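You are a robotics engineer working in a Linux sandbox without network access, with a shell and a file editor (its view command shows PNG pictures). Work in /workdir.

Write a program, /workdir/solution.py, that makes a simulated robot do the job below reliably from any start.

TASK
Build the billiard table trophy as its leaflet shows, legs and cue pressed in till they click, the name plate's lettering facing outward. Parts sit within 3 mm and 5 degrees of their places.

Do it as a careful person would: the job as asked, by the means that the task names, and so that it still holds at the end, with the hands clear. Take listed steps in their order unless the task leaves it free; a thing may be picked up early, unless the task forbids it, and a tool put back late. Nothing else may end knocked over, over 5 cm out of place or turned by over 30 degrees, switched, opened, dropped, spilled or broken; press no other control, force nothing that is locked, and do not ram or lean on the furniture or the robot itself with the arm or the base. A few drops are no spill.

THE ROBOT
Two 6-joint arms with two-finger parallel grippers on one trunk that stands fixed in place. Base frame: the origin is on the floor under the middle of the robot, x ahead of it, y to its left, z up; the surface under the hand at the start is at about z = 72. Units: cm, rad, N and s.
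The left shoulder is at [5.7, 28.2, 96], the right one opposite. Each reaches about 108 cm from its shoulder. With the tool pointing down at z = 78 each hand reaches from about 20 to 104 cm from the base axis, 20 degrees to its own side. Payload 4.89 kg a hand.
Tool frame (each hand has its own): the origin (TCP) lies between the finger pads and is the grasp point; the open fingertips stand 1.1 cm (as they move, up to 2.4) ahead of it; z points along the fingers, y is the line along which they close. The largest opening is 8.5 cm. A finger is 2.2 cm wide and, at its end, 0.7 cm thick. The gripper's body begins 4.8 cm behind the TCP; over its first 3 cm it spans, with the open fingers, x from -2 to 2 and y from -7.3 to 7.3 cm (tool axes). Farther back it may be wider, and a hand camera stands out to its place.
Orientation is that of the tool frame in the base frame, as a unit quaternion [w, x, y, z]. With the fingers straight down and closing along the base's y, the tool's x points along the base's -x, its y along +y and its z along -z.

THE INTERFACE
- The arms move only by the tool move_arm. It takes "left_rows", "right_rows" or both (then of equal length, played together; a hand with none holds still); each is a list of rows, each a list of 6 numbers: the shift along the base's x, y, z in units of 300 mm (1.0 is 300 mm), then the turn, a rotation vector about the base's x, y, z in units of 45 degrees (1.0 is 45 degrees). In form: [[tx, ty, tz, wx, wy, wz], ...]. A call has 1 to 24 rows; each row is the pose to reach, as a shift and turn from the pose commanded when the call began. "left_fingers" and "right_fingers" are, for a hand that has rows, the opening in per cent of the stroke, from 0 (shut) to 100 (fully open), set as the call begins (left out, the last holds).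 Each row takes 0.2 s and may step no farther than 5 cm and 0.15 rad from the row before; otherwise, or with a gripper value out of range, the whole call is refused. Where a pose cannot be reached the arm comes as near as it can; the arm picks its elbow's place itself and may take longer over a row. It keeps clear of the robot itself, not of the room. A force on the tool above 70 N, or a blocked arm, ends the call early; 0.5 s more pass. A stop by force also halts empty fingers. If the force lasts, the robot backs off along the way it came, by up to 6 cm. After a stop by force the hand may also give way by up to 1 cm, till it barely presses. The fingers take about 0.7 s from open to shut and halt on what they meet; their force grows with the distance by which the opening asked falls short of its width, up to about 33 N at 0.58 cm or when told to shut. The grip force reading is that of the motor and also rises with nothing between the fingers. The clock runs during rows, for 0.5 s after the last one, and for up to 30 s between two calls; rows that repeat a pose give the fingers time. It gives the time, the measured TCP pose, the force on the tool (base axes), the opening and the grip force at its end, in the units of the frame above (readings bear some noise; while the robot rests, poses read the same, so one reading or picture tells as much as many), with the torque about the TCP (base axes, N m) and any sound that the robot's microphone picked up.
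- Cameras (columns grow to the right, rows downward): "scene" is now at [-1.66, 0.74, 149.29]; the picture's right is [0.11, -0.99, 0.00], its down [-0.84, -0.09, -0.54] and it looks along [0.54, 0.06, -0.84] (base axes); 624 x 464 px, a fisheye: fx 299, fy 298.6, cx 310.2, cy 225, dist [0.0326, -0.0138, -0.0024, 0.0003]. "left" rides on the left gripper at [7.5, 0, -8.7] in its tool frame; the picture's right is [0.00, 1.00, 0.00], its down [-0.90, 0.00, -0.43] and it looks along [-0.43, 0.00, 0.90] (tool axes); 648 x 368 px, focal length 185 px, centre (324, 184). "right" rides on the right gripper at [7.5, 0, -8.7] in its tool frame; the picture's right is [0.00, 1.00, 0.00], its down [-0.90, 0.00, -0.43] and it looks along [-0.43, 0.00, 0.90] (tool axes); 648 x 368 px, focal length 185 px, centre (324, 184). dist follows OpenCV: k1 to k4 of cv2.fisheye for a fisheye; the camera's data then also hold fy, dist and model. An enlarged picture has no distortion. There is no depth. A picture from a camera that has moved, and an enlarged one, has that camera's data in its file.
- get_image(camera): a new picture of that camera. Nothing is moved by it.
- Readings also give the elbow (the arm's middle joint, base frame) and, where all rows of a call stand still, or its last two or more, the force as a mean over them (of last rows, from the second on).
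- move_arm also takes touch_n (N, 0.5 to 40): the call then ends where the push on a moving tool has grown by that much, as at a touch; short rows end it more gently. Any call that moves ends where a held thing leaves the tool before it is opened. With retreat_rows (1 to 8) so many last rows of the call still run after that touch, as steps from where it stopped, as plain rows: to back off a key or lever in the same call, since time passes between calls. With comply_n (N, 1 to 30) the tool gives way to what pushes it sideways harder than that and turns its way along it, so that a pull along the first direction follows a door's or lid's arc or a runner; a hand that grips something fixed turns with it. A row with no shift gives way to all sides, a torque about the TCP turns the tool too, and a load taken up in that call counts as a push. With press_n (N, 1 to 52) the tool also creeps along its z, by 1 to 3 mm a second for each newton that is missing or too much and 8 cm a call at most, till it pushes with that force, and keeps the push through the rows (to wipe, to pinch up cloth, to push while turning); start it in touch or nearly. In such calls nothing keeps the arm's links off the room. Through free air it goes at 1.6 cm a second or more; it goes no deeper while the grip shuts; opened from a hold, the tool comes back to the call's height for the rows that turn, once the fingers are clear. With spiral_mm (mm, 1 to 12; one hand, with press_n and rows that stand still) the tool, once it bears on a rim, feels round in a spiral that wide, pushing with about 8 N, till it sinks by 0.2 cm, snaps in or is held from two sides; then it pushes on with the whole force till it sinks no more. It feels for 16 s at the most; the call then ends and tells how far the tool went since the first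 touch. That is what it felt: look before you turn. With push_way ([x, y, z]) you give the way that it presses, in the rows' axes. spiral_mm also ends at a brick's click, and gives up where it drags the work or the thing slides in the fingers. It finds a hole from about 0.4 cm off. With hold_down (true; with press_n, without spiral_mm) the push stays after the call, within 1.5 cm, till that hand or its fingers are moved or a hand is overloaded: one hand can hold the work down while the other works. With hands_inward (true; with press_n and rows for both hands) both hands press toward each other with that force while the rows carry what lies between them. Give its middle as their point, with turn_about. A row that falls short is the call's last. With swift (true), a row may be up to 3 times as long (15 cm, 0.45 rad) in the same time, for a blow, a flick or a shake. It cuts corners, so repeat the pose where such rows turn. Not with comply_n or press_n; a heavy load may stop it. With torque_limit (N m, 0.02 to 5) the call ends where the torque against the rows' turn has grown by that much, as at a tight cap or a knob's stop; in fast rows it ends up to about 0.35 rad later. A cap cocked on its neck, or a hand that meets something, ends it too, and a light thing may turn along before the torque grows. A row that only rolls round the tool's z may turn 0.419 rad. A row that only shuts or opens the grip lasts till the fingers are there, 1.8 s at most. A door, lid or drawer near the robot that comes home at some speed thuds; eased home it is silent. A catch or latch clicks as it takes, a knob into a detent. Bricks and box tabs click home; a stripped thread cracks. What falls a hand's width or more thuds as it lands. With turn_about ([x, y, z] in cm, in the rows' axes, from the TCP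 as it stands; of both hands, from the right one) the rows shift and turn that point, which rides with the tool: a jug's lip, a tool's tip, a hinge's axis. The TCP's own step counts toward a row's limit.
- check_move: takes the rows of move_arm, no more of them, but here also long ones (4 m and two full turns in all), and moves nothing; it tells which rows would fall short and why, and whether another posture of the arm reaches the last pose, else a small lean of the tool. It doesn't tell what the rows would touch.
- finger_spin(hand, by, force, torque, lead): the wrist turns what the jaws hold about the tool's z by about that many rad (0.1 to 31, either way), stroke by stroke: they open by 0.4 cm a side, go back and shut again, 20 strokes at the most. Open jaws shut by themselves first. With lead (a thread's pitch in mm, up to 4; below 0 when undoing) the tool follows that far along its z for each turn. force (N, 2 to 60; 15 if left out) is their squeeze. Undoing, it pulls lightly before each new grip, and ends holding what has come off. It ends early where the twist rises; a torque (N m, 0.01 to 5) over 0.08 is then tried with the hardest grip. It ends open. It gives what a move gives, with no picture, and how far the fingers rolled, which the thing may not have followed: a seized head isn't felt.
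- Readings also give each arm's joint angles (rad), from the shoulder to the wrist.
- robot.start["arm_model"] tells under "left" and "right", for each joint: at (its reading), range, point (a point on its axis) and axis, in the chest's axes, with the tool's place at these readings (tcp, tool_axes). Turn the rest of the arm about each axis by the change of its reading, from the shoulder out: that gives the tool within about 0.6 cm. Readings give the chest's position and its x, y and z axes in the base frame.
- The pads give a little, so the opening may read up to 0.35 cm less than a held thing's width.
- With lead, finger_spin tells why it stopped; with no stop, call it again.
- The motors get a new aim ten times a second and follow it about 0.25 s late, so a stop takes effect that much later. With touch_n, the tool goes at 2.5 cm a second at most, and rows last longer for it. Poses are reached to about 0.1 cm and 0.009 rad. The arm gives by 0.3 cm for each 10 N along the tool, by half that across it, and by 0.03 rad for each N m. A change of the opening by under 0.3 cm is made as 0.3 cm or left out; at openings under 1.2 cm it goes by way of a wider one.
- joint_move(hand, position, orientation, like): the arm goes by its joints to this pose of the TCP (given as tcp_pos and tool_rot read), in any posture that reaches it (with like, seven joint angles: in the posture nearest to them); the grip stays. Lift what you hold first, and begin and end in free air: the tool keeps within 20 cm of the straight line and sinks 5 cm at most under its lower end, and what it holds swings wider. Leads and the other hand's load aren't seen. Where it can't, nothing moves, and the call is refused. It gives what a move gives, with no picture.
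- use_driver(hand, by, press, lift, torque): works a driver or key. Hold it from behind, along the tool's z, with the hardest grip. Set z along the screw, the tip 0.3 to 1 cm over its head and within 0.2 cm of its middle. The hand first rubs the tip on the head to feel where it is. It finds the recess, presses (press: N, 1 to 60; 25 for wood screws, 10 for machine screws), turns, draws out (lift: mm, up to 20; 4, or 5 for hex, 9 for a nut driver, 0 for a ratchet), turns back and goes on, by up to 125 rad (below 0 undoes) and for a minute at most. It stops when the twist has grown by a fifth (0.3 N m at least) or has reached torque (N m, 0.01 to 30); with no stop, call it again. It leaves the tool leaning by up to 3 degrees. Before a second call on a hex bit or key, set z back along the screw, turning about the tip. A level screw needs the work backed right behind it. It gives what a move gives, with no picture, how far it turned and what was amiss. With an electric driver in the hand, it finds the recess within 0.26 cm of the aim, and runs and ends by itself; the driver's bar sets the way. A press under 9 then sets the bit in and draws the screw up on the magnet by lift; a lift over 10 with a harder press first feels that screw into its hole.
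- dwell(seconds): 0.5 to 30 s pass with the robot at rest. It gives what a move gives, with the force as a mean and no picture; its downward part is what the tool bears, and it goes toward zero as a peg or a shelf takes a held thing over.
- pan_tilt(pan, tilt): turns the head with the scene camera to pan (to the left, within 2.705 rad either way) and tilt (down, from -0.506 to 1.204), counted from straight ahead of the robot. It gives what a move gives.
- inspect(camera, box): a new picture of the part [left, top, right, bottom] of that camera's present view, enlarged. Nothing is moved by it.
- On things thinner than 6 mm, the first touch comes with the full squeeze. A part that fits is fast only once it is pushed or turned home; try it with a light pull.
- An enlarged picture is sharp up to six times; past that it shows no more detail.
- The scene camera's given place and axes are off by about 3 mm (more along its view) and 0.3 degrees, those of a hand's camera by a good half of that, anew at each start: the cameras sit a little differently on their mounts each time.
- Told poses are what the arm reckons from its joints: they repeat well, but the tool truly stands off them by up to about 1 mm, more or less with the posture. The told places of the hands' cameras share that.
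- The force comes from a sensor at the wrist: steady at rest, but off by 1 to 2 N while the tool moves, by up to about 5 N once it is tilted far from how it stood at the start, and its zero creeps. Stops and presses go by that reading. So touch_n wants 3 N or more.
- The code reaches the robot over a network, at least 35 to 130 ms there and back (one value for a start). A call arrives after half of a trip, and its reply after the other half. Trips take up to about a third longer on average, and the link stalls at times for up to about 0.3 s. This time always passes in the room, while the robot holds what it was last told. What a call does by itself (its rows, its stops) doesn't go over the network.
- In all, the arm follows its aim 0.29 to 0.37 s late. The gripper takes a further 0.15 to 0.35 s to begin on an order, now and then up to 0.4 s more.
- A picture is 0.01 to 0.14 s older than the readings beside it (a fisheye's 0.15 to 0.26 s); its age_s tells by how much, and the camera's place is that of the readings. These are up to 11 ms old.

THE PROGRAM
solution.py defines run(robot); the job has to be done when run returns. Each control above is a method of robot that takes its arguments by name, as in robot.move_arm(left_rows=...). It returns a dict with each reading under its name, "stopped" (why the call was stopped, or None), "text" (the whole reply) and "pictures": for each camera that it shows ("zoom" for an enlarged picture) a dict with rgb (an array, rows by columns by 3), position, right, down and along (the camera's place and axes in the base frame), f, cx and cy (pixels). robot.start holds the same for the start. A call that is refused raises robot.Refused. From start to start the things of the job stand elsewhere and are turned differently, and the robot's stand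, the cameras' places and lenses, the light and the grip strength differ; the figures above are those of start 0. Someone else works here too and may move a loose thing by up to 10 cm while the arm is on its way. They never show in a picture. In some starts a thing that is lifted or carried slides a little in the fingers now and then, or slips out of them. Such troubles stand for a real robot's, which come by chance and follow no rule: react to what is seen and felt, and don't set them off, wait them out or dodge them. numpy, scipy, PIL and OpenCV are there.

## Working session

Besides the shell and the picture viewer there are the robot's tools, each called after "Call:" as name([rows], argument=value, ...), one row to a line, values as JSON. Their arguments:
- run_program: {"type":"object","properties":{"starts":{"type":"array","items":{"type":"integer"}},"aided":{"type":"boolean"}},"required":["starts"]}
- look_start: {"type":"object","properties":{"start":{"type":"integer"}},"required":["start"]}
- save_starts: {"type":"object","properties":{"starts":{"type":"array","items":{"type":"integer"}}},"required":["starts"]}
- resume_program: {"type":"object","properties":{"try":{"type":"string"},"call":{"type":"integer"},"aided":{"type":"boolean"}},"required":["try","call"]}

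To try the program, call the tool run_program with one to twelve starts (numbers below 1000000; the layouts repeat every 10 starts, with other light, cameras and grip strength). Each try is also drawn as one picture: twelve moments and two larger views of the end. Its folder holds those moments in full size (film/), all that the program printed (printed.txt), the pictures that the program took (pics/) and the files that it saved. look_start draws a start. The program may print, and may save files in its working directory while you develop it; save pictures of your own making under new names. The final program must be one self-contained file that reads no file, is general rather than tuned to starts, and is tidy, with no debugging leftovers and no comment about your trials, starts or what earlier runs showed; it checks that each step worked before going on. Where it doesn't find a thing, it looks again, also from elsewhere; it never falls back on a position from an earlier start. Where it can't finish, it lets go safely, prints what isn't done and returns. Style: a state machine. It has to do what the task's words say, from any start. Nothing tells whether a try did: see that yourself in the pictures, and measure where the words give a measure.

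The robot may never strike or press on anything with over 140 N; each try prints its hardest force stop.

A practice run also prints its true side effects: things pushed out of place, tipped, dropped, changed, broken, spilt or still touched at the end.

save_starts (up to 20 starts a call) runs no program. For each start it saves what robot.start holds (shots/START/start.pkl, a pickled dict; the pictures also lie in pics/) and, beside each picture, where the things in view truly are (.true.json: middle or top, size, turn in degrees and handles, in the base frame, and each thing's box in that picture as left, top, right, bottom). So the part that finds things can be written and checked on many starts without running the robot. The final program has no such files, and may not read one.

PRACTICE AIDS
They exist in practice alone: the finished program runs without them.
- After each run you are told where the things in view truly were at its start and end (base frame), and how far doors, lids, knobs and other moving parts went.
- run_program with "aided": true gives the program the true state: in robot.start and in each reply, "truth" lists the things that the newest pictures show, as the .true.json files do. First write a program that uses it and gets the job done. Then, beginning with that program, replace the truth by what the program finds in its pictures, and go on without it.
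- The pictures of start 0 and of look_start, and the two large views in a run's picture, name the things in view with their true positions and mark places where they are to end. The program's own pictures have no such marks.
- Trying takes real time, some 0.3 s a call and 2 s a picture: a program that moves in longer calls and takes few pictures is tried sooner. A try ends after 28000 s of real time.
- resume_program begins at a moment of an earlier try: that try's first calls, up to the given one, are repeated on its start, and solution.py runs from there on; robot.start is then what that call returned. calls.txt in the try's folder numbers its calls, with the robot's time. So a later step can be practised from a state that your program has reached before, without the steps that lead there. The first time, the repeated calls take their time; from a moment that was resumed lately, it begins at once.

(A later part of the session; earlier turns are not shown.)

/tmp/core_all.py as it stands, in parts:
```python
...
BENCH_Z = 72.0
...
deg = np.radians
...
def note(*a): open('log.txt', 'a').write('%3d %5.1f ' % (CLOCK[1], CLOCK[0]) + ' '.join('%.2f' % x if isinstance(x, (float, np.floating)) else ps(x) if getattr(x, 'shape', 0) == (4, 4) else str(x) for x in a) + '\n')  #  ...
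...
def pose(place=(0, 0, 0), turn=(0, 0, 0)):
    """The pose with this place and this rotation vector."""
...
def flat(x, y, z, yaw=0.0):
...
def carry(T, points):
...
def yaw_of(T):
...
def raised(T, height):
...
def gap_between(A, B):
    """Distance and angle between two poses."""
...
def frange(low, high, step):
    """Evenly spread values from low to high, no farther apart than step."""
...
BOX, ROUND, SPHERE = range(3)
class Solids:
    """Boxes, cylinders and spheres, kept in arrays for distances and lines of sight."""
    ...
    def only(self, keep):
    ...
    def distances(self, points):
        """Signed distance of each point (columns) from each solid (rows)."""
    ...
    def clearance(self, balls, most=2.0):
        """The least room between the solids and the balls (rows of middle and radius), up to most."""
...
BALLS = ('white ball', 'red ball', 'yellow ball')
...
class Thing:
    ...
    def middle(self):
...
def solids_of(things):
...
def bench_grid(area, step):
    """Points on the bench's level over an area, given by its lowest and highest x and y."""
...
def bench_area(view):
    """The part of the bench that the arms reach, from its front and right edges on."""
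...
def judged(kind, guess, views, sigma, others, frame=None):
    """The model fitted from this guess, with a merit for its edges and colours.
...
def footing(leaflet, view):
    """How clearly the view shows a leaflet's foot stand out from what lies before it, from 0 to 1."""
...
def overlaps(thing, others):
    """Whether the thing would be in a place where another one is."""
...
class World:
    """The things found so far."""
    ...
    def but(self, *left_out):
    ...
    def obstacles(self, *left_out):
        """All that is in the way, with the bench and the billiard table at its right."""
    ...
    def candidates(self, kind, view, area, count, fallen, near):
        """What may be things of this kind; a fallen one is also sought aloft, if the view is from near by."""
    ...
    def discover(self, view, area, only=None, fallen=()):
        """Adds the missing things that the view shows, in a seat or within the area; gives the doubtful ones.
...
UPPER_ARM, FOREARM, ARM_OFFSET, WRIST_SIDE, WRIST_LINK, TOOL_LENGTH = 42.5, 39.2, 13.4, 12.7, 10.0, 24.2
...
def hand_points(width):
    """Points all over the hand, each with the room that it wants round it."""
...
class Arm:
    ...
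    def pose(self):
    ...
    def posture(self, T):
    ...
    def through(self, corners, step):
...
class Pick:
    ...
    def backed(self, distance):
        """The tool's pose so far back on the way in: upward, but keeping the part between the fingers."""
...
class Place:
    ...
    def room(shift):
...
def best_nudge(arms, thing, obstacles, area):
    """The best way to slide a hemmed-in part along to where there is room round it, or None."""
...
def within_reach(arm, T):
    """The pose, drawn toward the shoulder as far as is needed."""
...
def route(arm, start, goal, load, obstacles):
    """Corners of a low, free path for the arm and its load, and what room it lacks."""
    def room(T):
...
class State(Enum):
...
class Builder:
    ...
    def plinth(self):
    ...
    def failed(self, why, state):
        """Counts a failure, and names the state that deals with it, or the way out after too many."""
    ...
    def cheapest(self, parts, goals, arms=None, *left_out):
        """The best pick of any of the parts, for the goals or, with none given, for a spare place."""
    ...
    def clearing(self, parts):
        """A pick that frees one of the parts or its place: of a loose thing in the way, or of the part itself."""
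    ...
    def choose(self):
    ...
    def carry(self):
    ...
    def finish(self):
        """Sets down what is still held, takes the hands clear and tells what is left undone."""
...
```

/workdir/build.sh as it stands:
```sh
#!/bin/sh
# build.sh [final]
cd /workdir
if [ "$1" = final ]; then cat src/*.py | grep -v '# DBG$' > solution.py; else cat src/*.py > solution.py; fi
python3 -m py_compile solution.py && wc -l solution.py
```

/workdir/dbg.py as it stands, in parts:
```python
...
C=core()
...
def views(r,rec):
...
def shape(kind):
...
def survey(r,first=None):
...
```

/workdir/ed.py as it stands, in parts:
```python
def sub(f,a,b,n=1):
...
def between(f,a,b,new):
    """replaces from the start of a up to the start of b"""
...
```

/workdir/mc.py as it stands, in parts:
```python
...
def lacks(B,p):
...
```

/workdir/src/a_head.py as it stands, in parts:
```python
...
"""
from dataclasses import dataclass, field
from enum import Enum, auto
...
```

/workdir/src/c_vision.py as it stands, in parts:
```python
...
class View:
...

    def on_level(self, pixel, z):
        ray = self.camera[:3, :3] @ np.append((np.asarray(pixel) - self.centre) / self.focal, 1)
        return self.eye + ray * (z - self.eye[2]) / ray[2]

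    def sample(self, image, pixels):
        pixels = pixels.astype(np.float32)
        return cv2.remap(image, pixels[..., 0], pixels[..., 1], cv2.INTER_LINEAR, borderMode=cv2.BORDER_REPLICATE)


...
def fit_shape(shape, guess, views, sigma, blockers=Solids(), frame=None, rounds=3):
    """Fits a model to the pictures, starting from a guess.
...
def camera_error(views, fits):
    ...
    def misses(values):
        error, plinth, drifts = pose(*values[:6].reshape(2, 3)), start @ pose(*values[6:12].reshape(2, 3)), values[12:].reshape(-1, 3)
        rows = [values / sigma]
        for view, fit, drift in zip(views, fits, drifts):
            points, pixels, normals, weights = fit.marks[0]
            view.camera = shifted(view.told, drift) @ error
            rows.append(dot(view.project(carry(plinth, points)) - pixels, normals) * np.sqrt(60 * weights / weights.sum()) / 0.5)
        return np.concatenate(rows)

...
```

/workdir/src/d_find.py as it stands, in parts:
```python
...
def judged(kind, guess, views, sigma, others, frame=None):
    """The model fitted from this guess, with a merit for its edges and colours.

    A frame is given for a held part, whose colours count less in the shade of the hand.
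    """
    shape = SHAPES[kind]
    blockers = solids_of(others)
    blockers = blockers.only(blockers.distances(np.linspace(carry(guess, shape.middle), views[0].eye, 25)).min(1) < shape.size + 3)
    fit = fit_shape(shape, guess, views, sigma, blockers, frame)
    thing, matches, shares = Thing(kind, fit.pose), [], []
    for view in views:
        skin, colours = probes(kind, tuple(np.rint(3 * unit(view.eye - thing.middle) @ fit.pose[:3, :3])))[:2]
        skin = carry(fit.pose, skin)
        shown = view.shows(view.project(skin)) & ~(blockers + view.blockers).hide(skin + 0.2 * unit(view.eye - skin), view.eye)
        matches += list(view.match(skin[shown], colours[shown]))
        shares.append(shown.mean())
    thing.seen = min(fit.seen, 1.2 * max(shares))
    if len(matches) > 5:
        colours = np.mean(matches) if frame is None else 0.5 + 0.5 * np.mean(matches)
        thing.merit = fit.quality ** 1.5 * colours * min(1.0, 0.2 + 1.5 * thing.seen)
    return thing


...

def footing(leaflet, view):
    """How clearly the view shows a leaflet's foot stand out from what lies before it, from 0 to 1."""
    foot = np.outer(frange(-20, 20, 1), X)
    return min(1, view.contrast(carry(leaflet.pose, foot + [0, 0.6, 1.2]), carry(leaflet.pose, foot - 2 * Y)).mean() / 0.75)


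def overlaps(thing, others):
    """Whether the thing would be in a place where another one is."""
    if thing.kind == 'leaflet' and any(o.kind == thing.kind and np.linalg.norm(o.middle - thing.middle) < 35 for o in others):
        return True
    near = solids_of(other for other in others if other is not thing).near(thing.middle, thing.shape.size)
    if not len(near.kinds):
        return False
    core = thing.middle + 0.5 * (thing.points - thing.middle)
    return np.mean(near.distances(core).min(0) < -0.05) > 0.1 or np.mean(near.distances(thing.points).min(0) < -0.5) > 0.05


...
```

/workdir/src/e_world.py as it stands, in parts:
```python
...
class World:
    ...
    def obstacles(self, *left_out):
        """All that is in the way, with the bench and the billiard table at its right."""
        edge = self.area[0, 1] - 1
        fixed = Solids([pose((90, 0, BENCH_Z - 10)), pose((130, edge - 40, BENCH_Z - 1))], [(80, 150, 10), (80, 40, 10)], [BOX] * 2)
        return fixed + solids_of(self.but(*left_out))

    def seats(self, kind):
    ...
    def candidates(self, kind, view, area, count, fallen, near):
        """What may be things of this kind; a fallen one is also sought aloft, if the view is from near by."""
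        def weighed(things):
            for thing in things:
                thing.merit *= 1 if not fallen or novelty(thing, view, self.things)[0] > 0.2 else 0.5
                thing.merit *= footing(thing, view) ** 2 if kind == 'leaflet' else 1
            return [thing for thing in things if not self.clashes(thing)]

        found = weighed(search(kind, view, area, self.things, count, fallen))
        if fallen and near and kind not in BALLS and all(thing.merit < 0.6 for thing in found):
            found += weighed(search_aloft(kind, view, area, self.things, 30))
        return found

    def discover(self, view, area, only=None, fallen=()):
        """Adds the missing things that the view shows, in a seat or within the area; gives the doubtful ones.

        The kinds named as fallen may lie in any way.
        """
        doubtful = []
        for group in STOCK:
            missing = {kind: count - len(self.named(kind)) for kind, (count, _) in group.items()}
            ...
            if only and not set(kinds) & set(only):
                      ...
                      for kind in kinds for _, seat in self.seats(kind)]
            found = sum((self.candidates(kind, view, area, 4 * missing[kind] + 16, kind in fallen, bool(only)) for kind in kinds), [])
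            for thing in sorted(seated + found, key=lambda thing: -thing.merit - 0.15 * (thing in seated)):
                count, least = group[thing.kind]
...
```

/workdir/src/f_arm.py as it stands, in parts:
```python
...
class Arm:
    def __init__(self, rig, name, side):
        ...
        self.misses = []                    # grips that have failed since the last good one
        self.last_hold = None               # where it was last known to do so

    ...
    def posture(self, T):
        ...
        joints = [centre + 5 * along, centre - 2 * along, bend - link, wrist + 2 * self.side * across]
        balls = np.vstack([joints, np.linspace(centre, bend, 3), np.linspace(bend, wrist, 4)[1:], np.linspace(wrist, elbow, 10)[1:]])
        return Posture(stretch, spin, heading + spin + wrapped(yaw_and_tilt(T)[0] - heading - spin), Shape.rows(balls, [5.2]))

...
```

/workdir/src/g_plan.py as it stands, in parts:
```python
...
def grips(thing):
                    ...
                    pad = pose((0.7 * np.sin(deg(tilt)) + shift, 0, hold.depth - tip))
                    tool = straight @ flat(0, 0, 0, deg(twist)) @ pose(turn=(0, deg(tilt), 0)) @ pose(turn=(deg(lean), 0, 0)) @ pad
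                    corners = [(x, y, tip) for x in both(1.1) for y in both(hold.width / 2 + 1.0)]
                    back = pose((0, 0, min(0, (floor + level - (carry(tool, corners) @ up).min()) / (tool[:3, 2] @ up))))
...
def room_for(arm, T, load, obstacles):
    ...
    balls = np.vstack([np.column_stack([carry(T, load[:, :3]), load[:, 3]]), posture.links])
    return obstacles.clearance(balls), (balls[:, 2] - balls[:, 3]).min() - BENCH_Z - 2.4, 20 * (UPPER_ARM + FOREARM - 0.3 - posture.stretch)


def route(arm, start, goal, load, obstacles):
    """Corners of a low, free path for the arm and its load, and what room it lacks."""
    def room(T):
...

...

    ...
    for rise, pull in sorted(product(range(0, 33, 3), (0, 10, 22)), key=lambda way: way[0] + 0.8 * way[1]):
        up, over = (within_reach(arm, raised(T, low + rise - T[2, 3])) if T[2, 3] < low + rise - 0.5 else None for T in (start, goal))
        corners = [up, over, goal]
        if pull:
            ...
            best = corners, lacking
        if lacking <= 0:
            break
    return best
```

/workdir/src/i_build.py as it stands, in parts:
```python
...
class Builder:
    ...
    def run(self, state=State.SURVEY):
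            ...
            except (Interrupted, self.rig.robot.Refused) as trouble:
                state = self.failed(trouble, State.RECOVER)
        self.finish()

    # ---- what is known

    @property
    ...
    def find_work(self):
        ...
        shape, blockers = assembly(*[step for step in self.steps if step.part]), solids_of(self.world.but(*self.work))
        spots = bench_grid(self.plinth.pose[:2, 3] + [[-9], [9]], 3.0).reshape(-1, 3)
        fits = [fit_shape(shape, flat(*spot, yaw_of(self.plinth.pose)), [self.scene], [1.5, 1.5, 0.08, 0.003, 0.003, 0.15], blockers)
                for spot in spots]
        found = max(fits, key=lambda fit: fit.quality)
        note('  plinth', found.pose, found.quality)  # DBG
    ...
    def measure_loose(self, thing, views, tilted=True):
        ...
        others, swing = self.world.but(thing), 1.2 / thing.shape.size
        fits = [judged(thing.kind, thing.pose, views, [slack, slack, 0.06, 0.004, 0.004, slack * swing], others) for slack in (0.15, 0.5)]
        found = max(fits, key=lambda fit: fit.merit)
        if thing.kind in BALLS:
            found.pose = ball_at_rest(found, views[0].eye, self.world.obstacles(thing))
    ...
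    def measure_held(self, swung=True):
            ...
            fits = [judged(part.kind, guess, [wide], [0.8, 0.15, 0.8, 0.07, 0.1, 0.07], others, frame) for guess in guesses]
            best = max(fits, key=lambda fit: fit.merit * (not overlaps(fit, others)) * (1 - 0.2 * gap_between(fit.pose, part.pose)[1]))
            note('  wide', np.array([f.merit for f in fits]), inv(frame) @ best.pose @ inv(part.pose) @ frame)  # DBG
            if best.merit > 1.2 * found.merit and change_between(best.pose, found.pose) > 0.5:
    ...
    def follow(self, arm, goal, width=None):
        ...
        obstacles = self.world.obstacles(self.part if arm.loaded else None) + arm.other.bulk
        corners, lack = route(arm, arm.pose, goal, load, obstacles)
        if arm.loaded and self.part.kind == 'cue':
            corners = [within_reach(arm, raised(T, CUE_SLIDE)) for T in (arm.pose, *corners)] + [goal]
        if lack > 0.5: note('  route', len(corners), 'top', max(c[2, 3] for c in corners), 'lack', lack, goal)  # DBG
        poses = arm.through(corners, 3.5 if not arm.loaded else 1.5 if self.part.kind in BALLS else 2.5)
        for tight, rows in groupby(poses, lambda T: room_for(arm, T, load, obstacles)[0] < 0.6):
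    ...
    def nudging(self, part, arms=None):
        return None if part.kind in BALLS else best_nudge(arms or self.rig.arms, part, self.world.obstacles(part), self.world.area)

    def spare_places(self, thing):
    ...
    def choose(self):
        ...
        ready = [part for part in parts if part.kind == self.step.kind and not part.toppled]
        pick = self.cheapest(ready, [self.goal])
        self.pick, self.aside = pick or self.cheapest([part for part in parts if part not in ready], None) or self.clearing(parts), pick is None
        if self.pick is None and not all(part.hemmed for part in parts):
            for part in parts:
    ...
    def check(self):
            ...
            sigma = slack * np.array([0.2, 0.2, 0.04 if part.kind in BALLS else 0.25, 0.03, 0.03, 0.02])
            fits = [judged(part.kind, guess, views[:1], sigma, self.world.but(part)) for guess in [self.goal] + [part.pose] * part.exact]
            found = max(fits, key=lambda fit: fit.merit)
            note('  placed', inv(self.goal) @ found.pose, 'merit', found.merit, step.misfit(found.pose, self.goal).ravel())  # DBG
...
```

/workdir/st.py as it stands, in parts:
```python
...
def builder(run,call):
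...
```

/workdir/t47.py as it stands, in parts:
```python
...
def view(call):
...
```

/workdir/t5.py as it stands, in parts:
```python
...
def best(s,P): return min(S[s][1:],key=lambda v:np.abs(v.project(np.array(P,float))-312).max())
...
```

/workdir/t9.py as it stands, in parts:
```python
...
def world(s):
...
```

```bash
cd /workdir; grep -n "error, plinth, drifts" -B2 -A3 src/c_vision.py | cut -c1-170; cat > e31.py <<'E'
from ed import *
between('c','    def on_level(','    def sample(','')
sub('c','''        error, plinth, drifts = pose(*values[:6].reshape(2, 3)), start @ pose(*values[6:12].reshape(2, 3)), values[12:].reshape(-1, 3)
''','''        error, plinth = pose(*values[:6].reshape(2, 3)), start @ pose(*values[6:12].reshape(2, 3))
        drifts = values[12:].reshape(-1, 3)
''')
sub('d','''    blockers = solids_of(others)
    blockers = blockers.only(blockers.distances(np.linspace(carry(guess, shape.middle), views[0].eye, 25)).min(1) < shape.size + 3)
''','''    blockers, sight = solids_of(others), np.linspace(carry(guess, shape.middle), views[0].eye, 25)
    blockers = blockers.only(blockers.distances(sight).min(1) < shape.size + 3)
''')
sub('e','''        fixed = Solids([pose((90, 0, BENCH_Z - 10)), pose((130, edge - 40, BENCH_Z - 1))], [(80, 150, 10), (80, 40, 10)], [BOX] * 2)
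        return fixed + solids_of(self.but(*left_out))
''','''        bench = Solids([pose((90, 0, BENCH_Z - 10))], [(80, 150, 10)], [BOX])
        table = Solids([pose((130, edge - 40, BENCH_Z - 1))], [(80, 40, 10)], [BOX])
        return bench + table + solids_of(self.but(*left_out))
''')
sub('e','''            found = sum((self.candidates(kind, view, area, 4 * missing[kind] + 16, kind in fallen, bool(only)) for kind in kinds), [])
''','''            found = [thing for kind in kinds
                     for thing in self.candidates(kind, view, area, 4 * missing[kind] + 16, kind in fallen, bool(only))]
''')
sub('f','''        balls = np.vstack([joints, np.linspace(centre, bend, 3), np.linspace(bend, wrist, 4)[1:], np.linspace(wrist, elbow, 10)[1:]])
''','''        tubes = np.linspace(centre, bend, 3), np.linspace(bend, wrist, 4)[1:], np.linspace(wrist, elbow, 10)[1:]
        balls = np.vstack([joints, *tubes])
''')
sub('f',"# where it was last known to do so","# where it was last known to hold a part that has slipped")
sub('g','''                    tool = straight @ flat(0, 0, 0, deg(twist)) @ pose(turn=(0, deg(tilt), 0)) @ pose(turn=(deg(lean), 0, 0)) @ pad
''','''                    tool = straight @ pose(turn=deg(twist) * Z) @ pose(turn=deg(tilt) * Y) @ pose(turn=deg(lean) * X) @ pad
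''')
sub('g','''    return obstacles.clearance(balls), (balls[:, 2] - balls[:, 3]).min() - BENCH_Z - 2.4, 20 * (UPPER_ARM + FOREARM - 0.3 - posture.stretch)
''','''    over_bench, to_full_reach = (balls[:, 2] - balls[:, 3]).min() - BENCH_Z, UPPER_ARM + FOREARM - posture.stretch
    return obstacles.clearance(balls), over_bench - 2.4, 20 * (to_full_reach - 0.3)
''')
sub('g','''        up, over = (within_reach(arm, raised(T, low + rise - T[2, 3])) if T[2, 3] < low + rise - 0.5 else None for T in (start, goal))
''','''        level = low + rise
        up, over = (within_reach(arm, raised(T, level - T[2, 3])) if T[2, 3] < level - 0.5 else None for T in (start, goal))
''')
sub('g','"""Corners of a low, free path for the arm and its load, and what room it lacks."""','"""Corners of a low, free path for the arm and its load, or of the one that lacks the least room."""')
sub('g','''        if lacking <= 0:
            break
    return best
''','''        if lacking <= 0:
            break
    return best[0]
''')
sub('i','corners, lack = route(','corners = route(')
between('i',"        if lack > 0.5: note(","        poses = arm.through(",'')
sub('i','''        spots = bench_grid(self.plinth.pose[:2, 3] + [[-9], [9]], 3.0).reshape(-1, 3)
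        fits = [fit_shape(shape, flat(*spot, yaw_of(self.plinth.pose)), [self.scene], [1.5, 1.5, 0.08, 0.003, 0.003, 0.15], blockers)
                for spot in spots]
''','''        spots = bench_grid(self.plinth.pose[:2, 3] + [[-9], [9]], 3.0).reshape(-1, 3)
        sigma = [1.5, 1.5, 0.08, 0.003, 0.003, 0.15]
        fits = [fit_shape(shape, flat(*spot, yaw_of(self.plinth.pose)), [self.scene], sigma, blockers) for spot in spots]
''')
sub('i','''[slack, slack, 0.06, 0.004, 0.004, slack * swing], others) for slack in (0.15, 0.5)]
''','''[slack, slack, 0.06, 0.004, 0.004, slack * swing], others)
                for slack in (0.15, 0.5)]
''')
sub('i','''            best = max(fits, key=lambda fit: fit.merit * (not overlaps(fit, others)) * (1 - 0.2 * gap_between(fit.pose, part.pose)[1]))
''','''            best = max(fits, key=lambda fit: (not overlaps(fit, others)) * fit.merit
                       * (1 - 0.2 * gap_between(fit.pose, part.pose)[1]))
''')
sub('i','''        return None if part.kind in BALLS else best_nudge(arms or self.rig.arms, part, self.world.obstacles(part), self.world.area)
''','''        if part.kind in BALLS:
            return None
        return best_nudge(arms or self.rig.arms, part, self.world.obstacles(part), self.world.area)
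''')
sub('i','''        pick = self.cheapest(ready, [self.goal])
        self.pick, self.aside = pick or self.cheapest([part for part in parts if part not in ready], None) or self.clearing(parts), pick is None
''','''        self.pick = self.cheapest(ready, [self.goal])
        self.aside = self.pick is None
        if self.aside:
            self.pick = self.cheapest([part for part in parts if part not in ready], None) or self.clearing(parts)
''')
sub('i','''            fits = [judged(part.kind, guess, views[:1], sigma, self.world.but(part)) for guess in [self.goal] + [part.pose] * part.exact]
''','''            guesses = [self.goal, part.pose] if part.exact else [self.goal]
            fits = [judged(part.kind, guess, views[:1], sigma, self.world.but(part)) for guess in guesses]
''')
sub('i','''                state = self.failed(trouble, State.RECOVER)
        self.finish()
''','''                state = self.failed(trouble, State.RECOVER)
            except (ValueError, IndexError) as trouble:     # a fit or a plan has nothing to go on
                state = self.failed(f'{state.name} has no result ({trouble})', State.RECOVER)
        self.finish()
''')
E
python3 e31.py; ./build.sh; cat > t49.py <<'E'
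import sys,re,time
from dbg import *
from st import builder
for d in ['runs/042_start77','runs/033_start52','runs/042_start72','runs/042_start75'][int(sys.argv[1])::2]:
    L=[l for l in open(d+'/log.txt') if ' plh(' in l]
    old=[(k,np.array([float(x),float(y)]),int(m)) for k,x,y,z,m in re.findall(r'(\w+)\((-?\d+) (-?\d+) (\d+)\)(\d+)',L[0])]
    v=survey(d); t0=time.time(); W=C.World(); W.area=C.bench_area(v); W.discover(v,W.area)
    new=[(t.kind[:2]+t.kind[-1],t.middle[:2],int(100*t.merit)) for t in W.things]
    diff=lambda A,B:[(k,tuple(np.rint(p).astype(int).tolist()),m) for k,p,m in A if not any(k==j and np.linalg.norm(p-q)<1.5 for j,q,_ in B)]
    print(d[5:],'%.0fs'%(time.time()-t0),'lost',diff(old,new),'new',diff(new,old),flush=True)
B=builder('042_start69',28); print(B.choose(),B.pick.cost)
arm=B.rig.arms[0]; print(len(C.route(arm,arm.pose,B.pick.backed(5),C.hand_points(8.5),B.world.obstacles())))
E
(OMP_NUM_THREADS=1 python3 t49.py 0 > /tmp/a0 2>&1 & OMP_NUM_THREADS=1 python3 t49.py 1 > /tmp/a1 2>&1; wait); cat /tmp/a0 /tmp/a1; grep -m1 " pick " runs/042_start69/log.txt
```

```text
279-
280-    def misses(values):
281:        error, plinth, drifts = pose(*values[:6].reshape(2, 3)), start @ pose(*values[6:12].reshape(2, 3)), values[12:].reshape(-1, 3)
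282-        rows = [values / sigma]
283-        for view, fit, drift in zip(views, fits, drifts):
284-            points, pixels, normals, weights = fit.marks[0]
2641 solution.py
042_start77 59s lost [('let', (117, 66), 47), ('whl', (108, 60), 46)] new [('let', (102, 62), 66)]
042_start72 69s lost [] new []
State.APPROACH 0.5346226354220024
1
033_start52 66s lost [('let', (115, 55), 30)] new [('let', (112, 78), 26)]
042_start75 42s lost [] new []
State.APPROACH 0.5346226354220024
1
 28  79.9   pick left leg (71.52 31.34 78.37 | 179.9 0.0 -120.0) cost 0.53
```

```bash
cd /workdir; python3 - <<'E'
from ed import *
between('d','def footing(','def overlaps(','''def leaflet_merits(leaflets, view):
    """Merits that favour a foot which stands out from what lies before it, and no place far behind the clearest leaflet."""
    foot, merits = np.outer(frange(-20, 20, 1), X), []
    for leaflet in leaflets:
        contrast = view.contrast(carry(leaflet.pose, foot + [0, 0.6, 1.2]), carry(leaflet.pose, foot - 2 * Y)).mean()
        merits.append(leaflet.merit * min(1, contrast / 0.75) ** 2)
    behind = [leaflet.middle[0] > leaflets[np.argmax(merits)].middle[0] + 6 for leaflet in leaflets]
    return np.where(behind, 0.4, 1) * merits


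''')
sub('e',"""                thing.merit *= footing(thing, view) ** 2 if kind == 'leaflet' else 1
""","")
sub('e',"""        if fallen and near and kind not in BALLS""","""        if kind == 'leaflet':
            return [replace(thing, merit=merit) for thing, merit in zip(found, leaflet_merits(found, view))]
        if fallen and near and kind not in BALLS""")
sub('a','from dataclasses import dataclass, field','from dataclasses import dataclass, field, replace')
E
./build.sh; cat > t45.py <<'E'
import sys,time,re
from dbg import *
runs=['042_start77','033_start52','027_start32','029_start44','027_start40','033_start50','027_start31','033_start51','033_start54','027_start25','027_start26','027_start27','027_start29','029_start42','035_start59','035_start61']
for run in runs[int(sys.argv[1])::2]:
    v=survey(run); W=C.World(); W.area=C.bench_area(v)
    W.discover(v,W.area,{'score board','leaflet'})
    print(run,' '.join('%s(%.0f %.0f)%.0f'%(t.kind[:2],*t.middle[:2],100*t.merit) for t in W.things),flush=True)
print(C.leaflet_merits([],v))
E
(OMP_NUM_THREADS=1 python3 t45.py 0 > /tmp/a0 2>&1 & OMP_NUM_THREADS=1 python3 t45.py 1 > /tmp/a1 2>&1; wait); cat /tmp/a0 /tmp/a1
```

```text
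2646 solution.py
042_start77 sc(82 38)42 le(102 62)66 le(102 -5)63
027_start32 sc(76 43)35 le(96 10)40 le(97 63)29
027_start40 sc(87 58)37 le(104 10)58 le(103 78)48
027_start31 sc(85 49)52 le(104 4)60 le(103 72)50
033_start54 sc(88 43)42 le(106 65)56 le(106 -2)41
027_start26 sc(82 43)45 le(100 66)67 le(100 -1)47
027_start29 sc(93 48)39 le(111 71)55 le(111 10)52
035_start59 sc(91 47)36 le(109 70)62 le(110 10)46
[]
033_start52 sc(78 44)41 le(96 10)45 le(97 63)22
029_start44 sc(90 44)41 le(107 -1)55 le(107 67)54
033_start50 sc(87 58)36 le(102 10)65 le(103 78)47
033_start51 sc(82 48)43 le(101 72)68 le(104 4)62
027_start25 sc(91 53)33 le(110 76)62 le(110 10)56
027_start27 sc(83 39)40 le(103 63)62 le(104 -4)52
029_start42 sc(78 44)37 le(99 10)66 le(97 63)33
035_start61 sc(83 49)41 le(102 73)46 le(102 4)41
[]
```

```bash
cd /workdir; cp solution.py v/sol_043_dev.py; ./build.sh final; cp solution.py v/sol_043_final.py; ls resume.txt 2>&1; grep -c "DBG\|note(" solution.py; tail -25 solution.py; sed -n 1,22p solution.py
```

```text
2589 solution.py
ls: cannot access 'resume.txt': No such file or directory
0
                self.part, self.tries, part.pose, step.part, step.home = part, 0, moved.pose, None, False
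                return self.failed('has been displaced', State.CHECK)
            if there.seen > 0.5 and there.merit < 0.15:
                step.part = None
                return self.missed(part, 'no longer in its place')
        self.shaken = False
        return State.CHOOSE if self.step else State.DONE

    def finish(self):
        """Sets down what is still held, takes the hands clear and tells what is left undone."""
        for arm in self.rig.arms:
            try:
                if arm.loaded:
                    arm.loaded = False
                    arm.feel(raised(arm.pose, BENCH_Z - arm.pose[2, 3]), step=0.4)
                    self.let_go()
                self.follow(arm, arm.parked)
            except (Interrupted, self.rig.robot.Refused) as trouble:
                print(f'The {arm.name} hand is not parked: {trouble}')
        missing = [step.name for step in self.steps if step.part is None]
        print('Not done: ' + ', '.join(missing) if missing else 'The trophy is built.')


def run(robot):
    Builder(robot).run()
"""Builds the billiard table trophy with two arms.

Lengths are in cm and angles in rad.  A pose is a 4 x 4 matrix.  Every thing on the bench has a
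small solid model; the models are found in the pictures by colour and fitted to the edges there,
and the same models tell which grips and paths are free.
"""
from dataclasses import dataclass, field, replace
from enum import Enum, auto
from functools import cached_property, lru_cache
from itertools import combinations, groupby, islice, product, takewhile

import cv2
import numpy as np
from scipy.ndimage import maximum_filter1d
from scipy.optimize import least_squares, linprog
from scipy.spatial.transform import Rotation

BENCH_Z = 72.0
X, Y, Z = np.eye(3)
deg = np.radians
```

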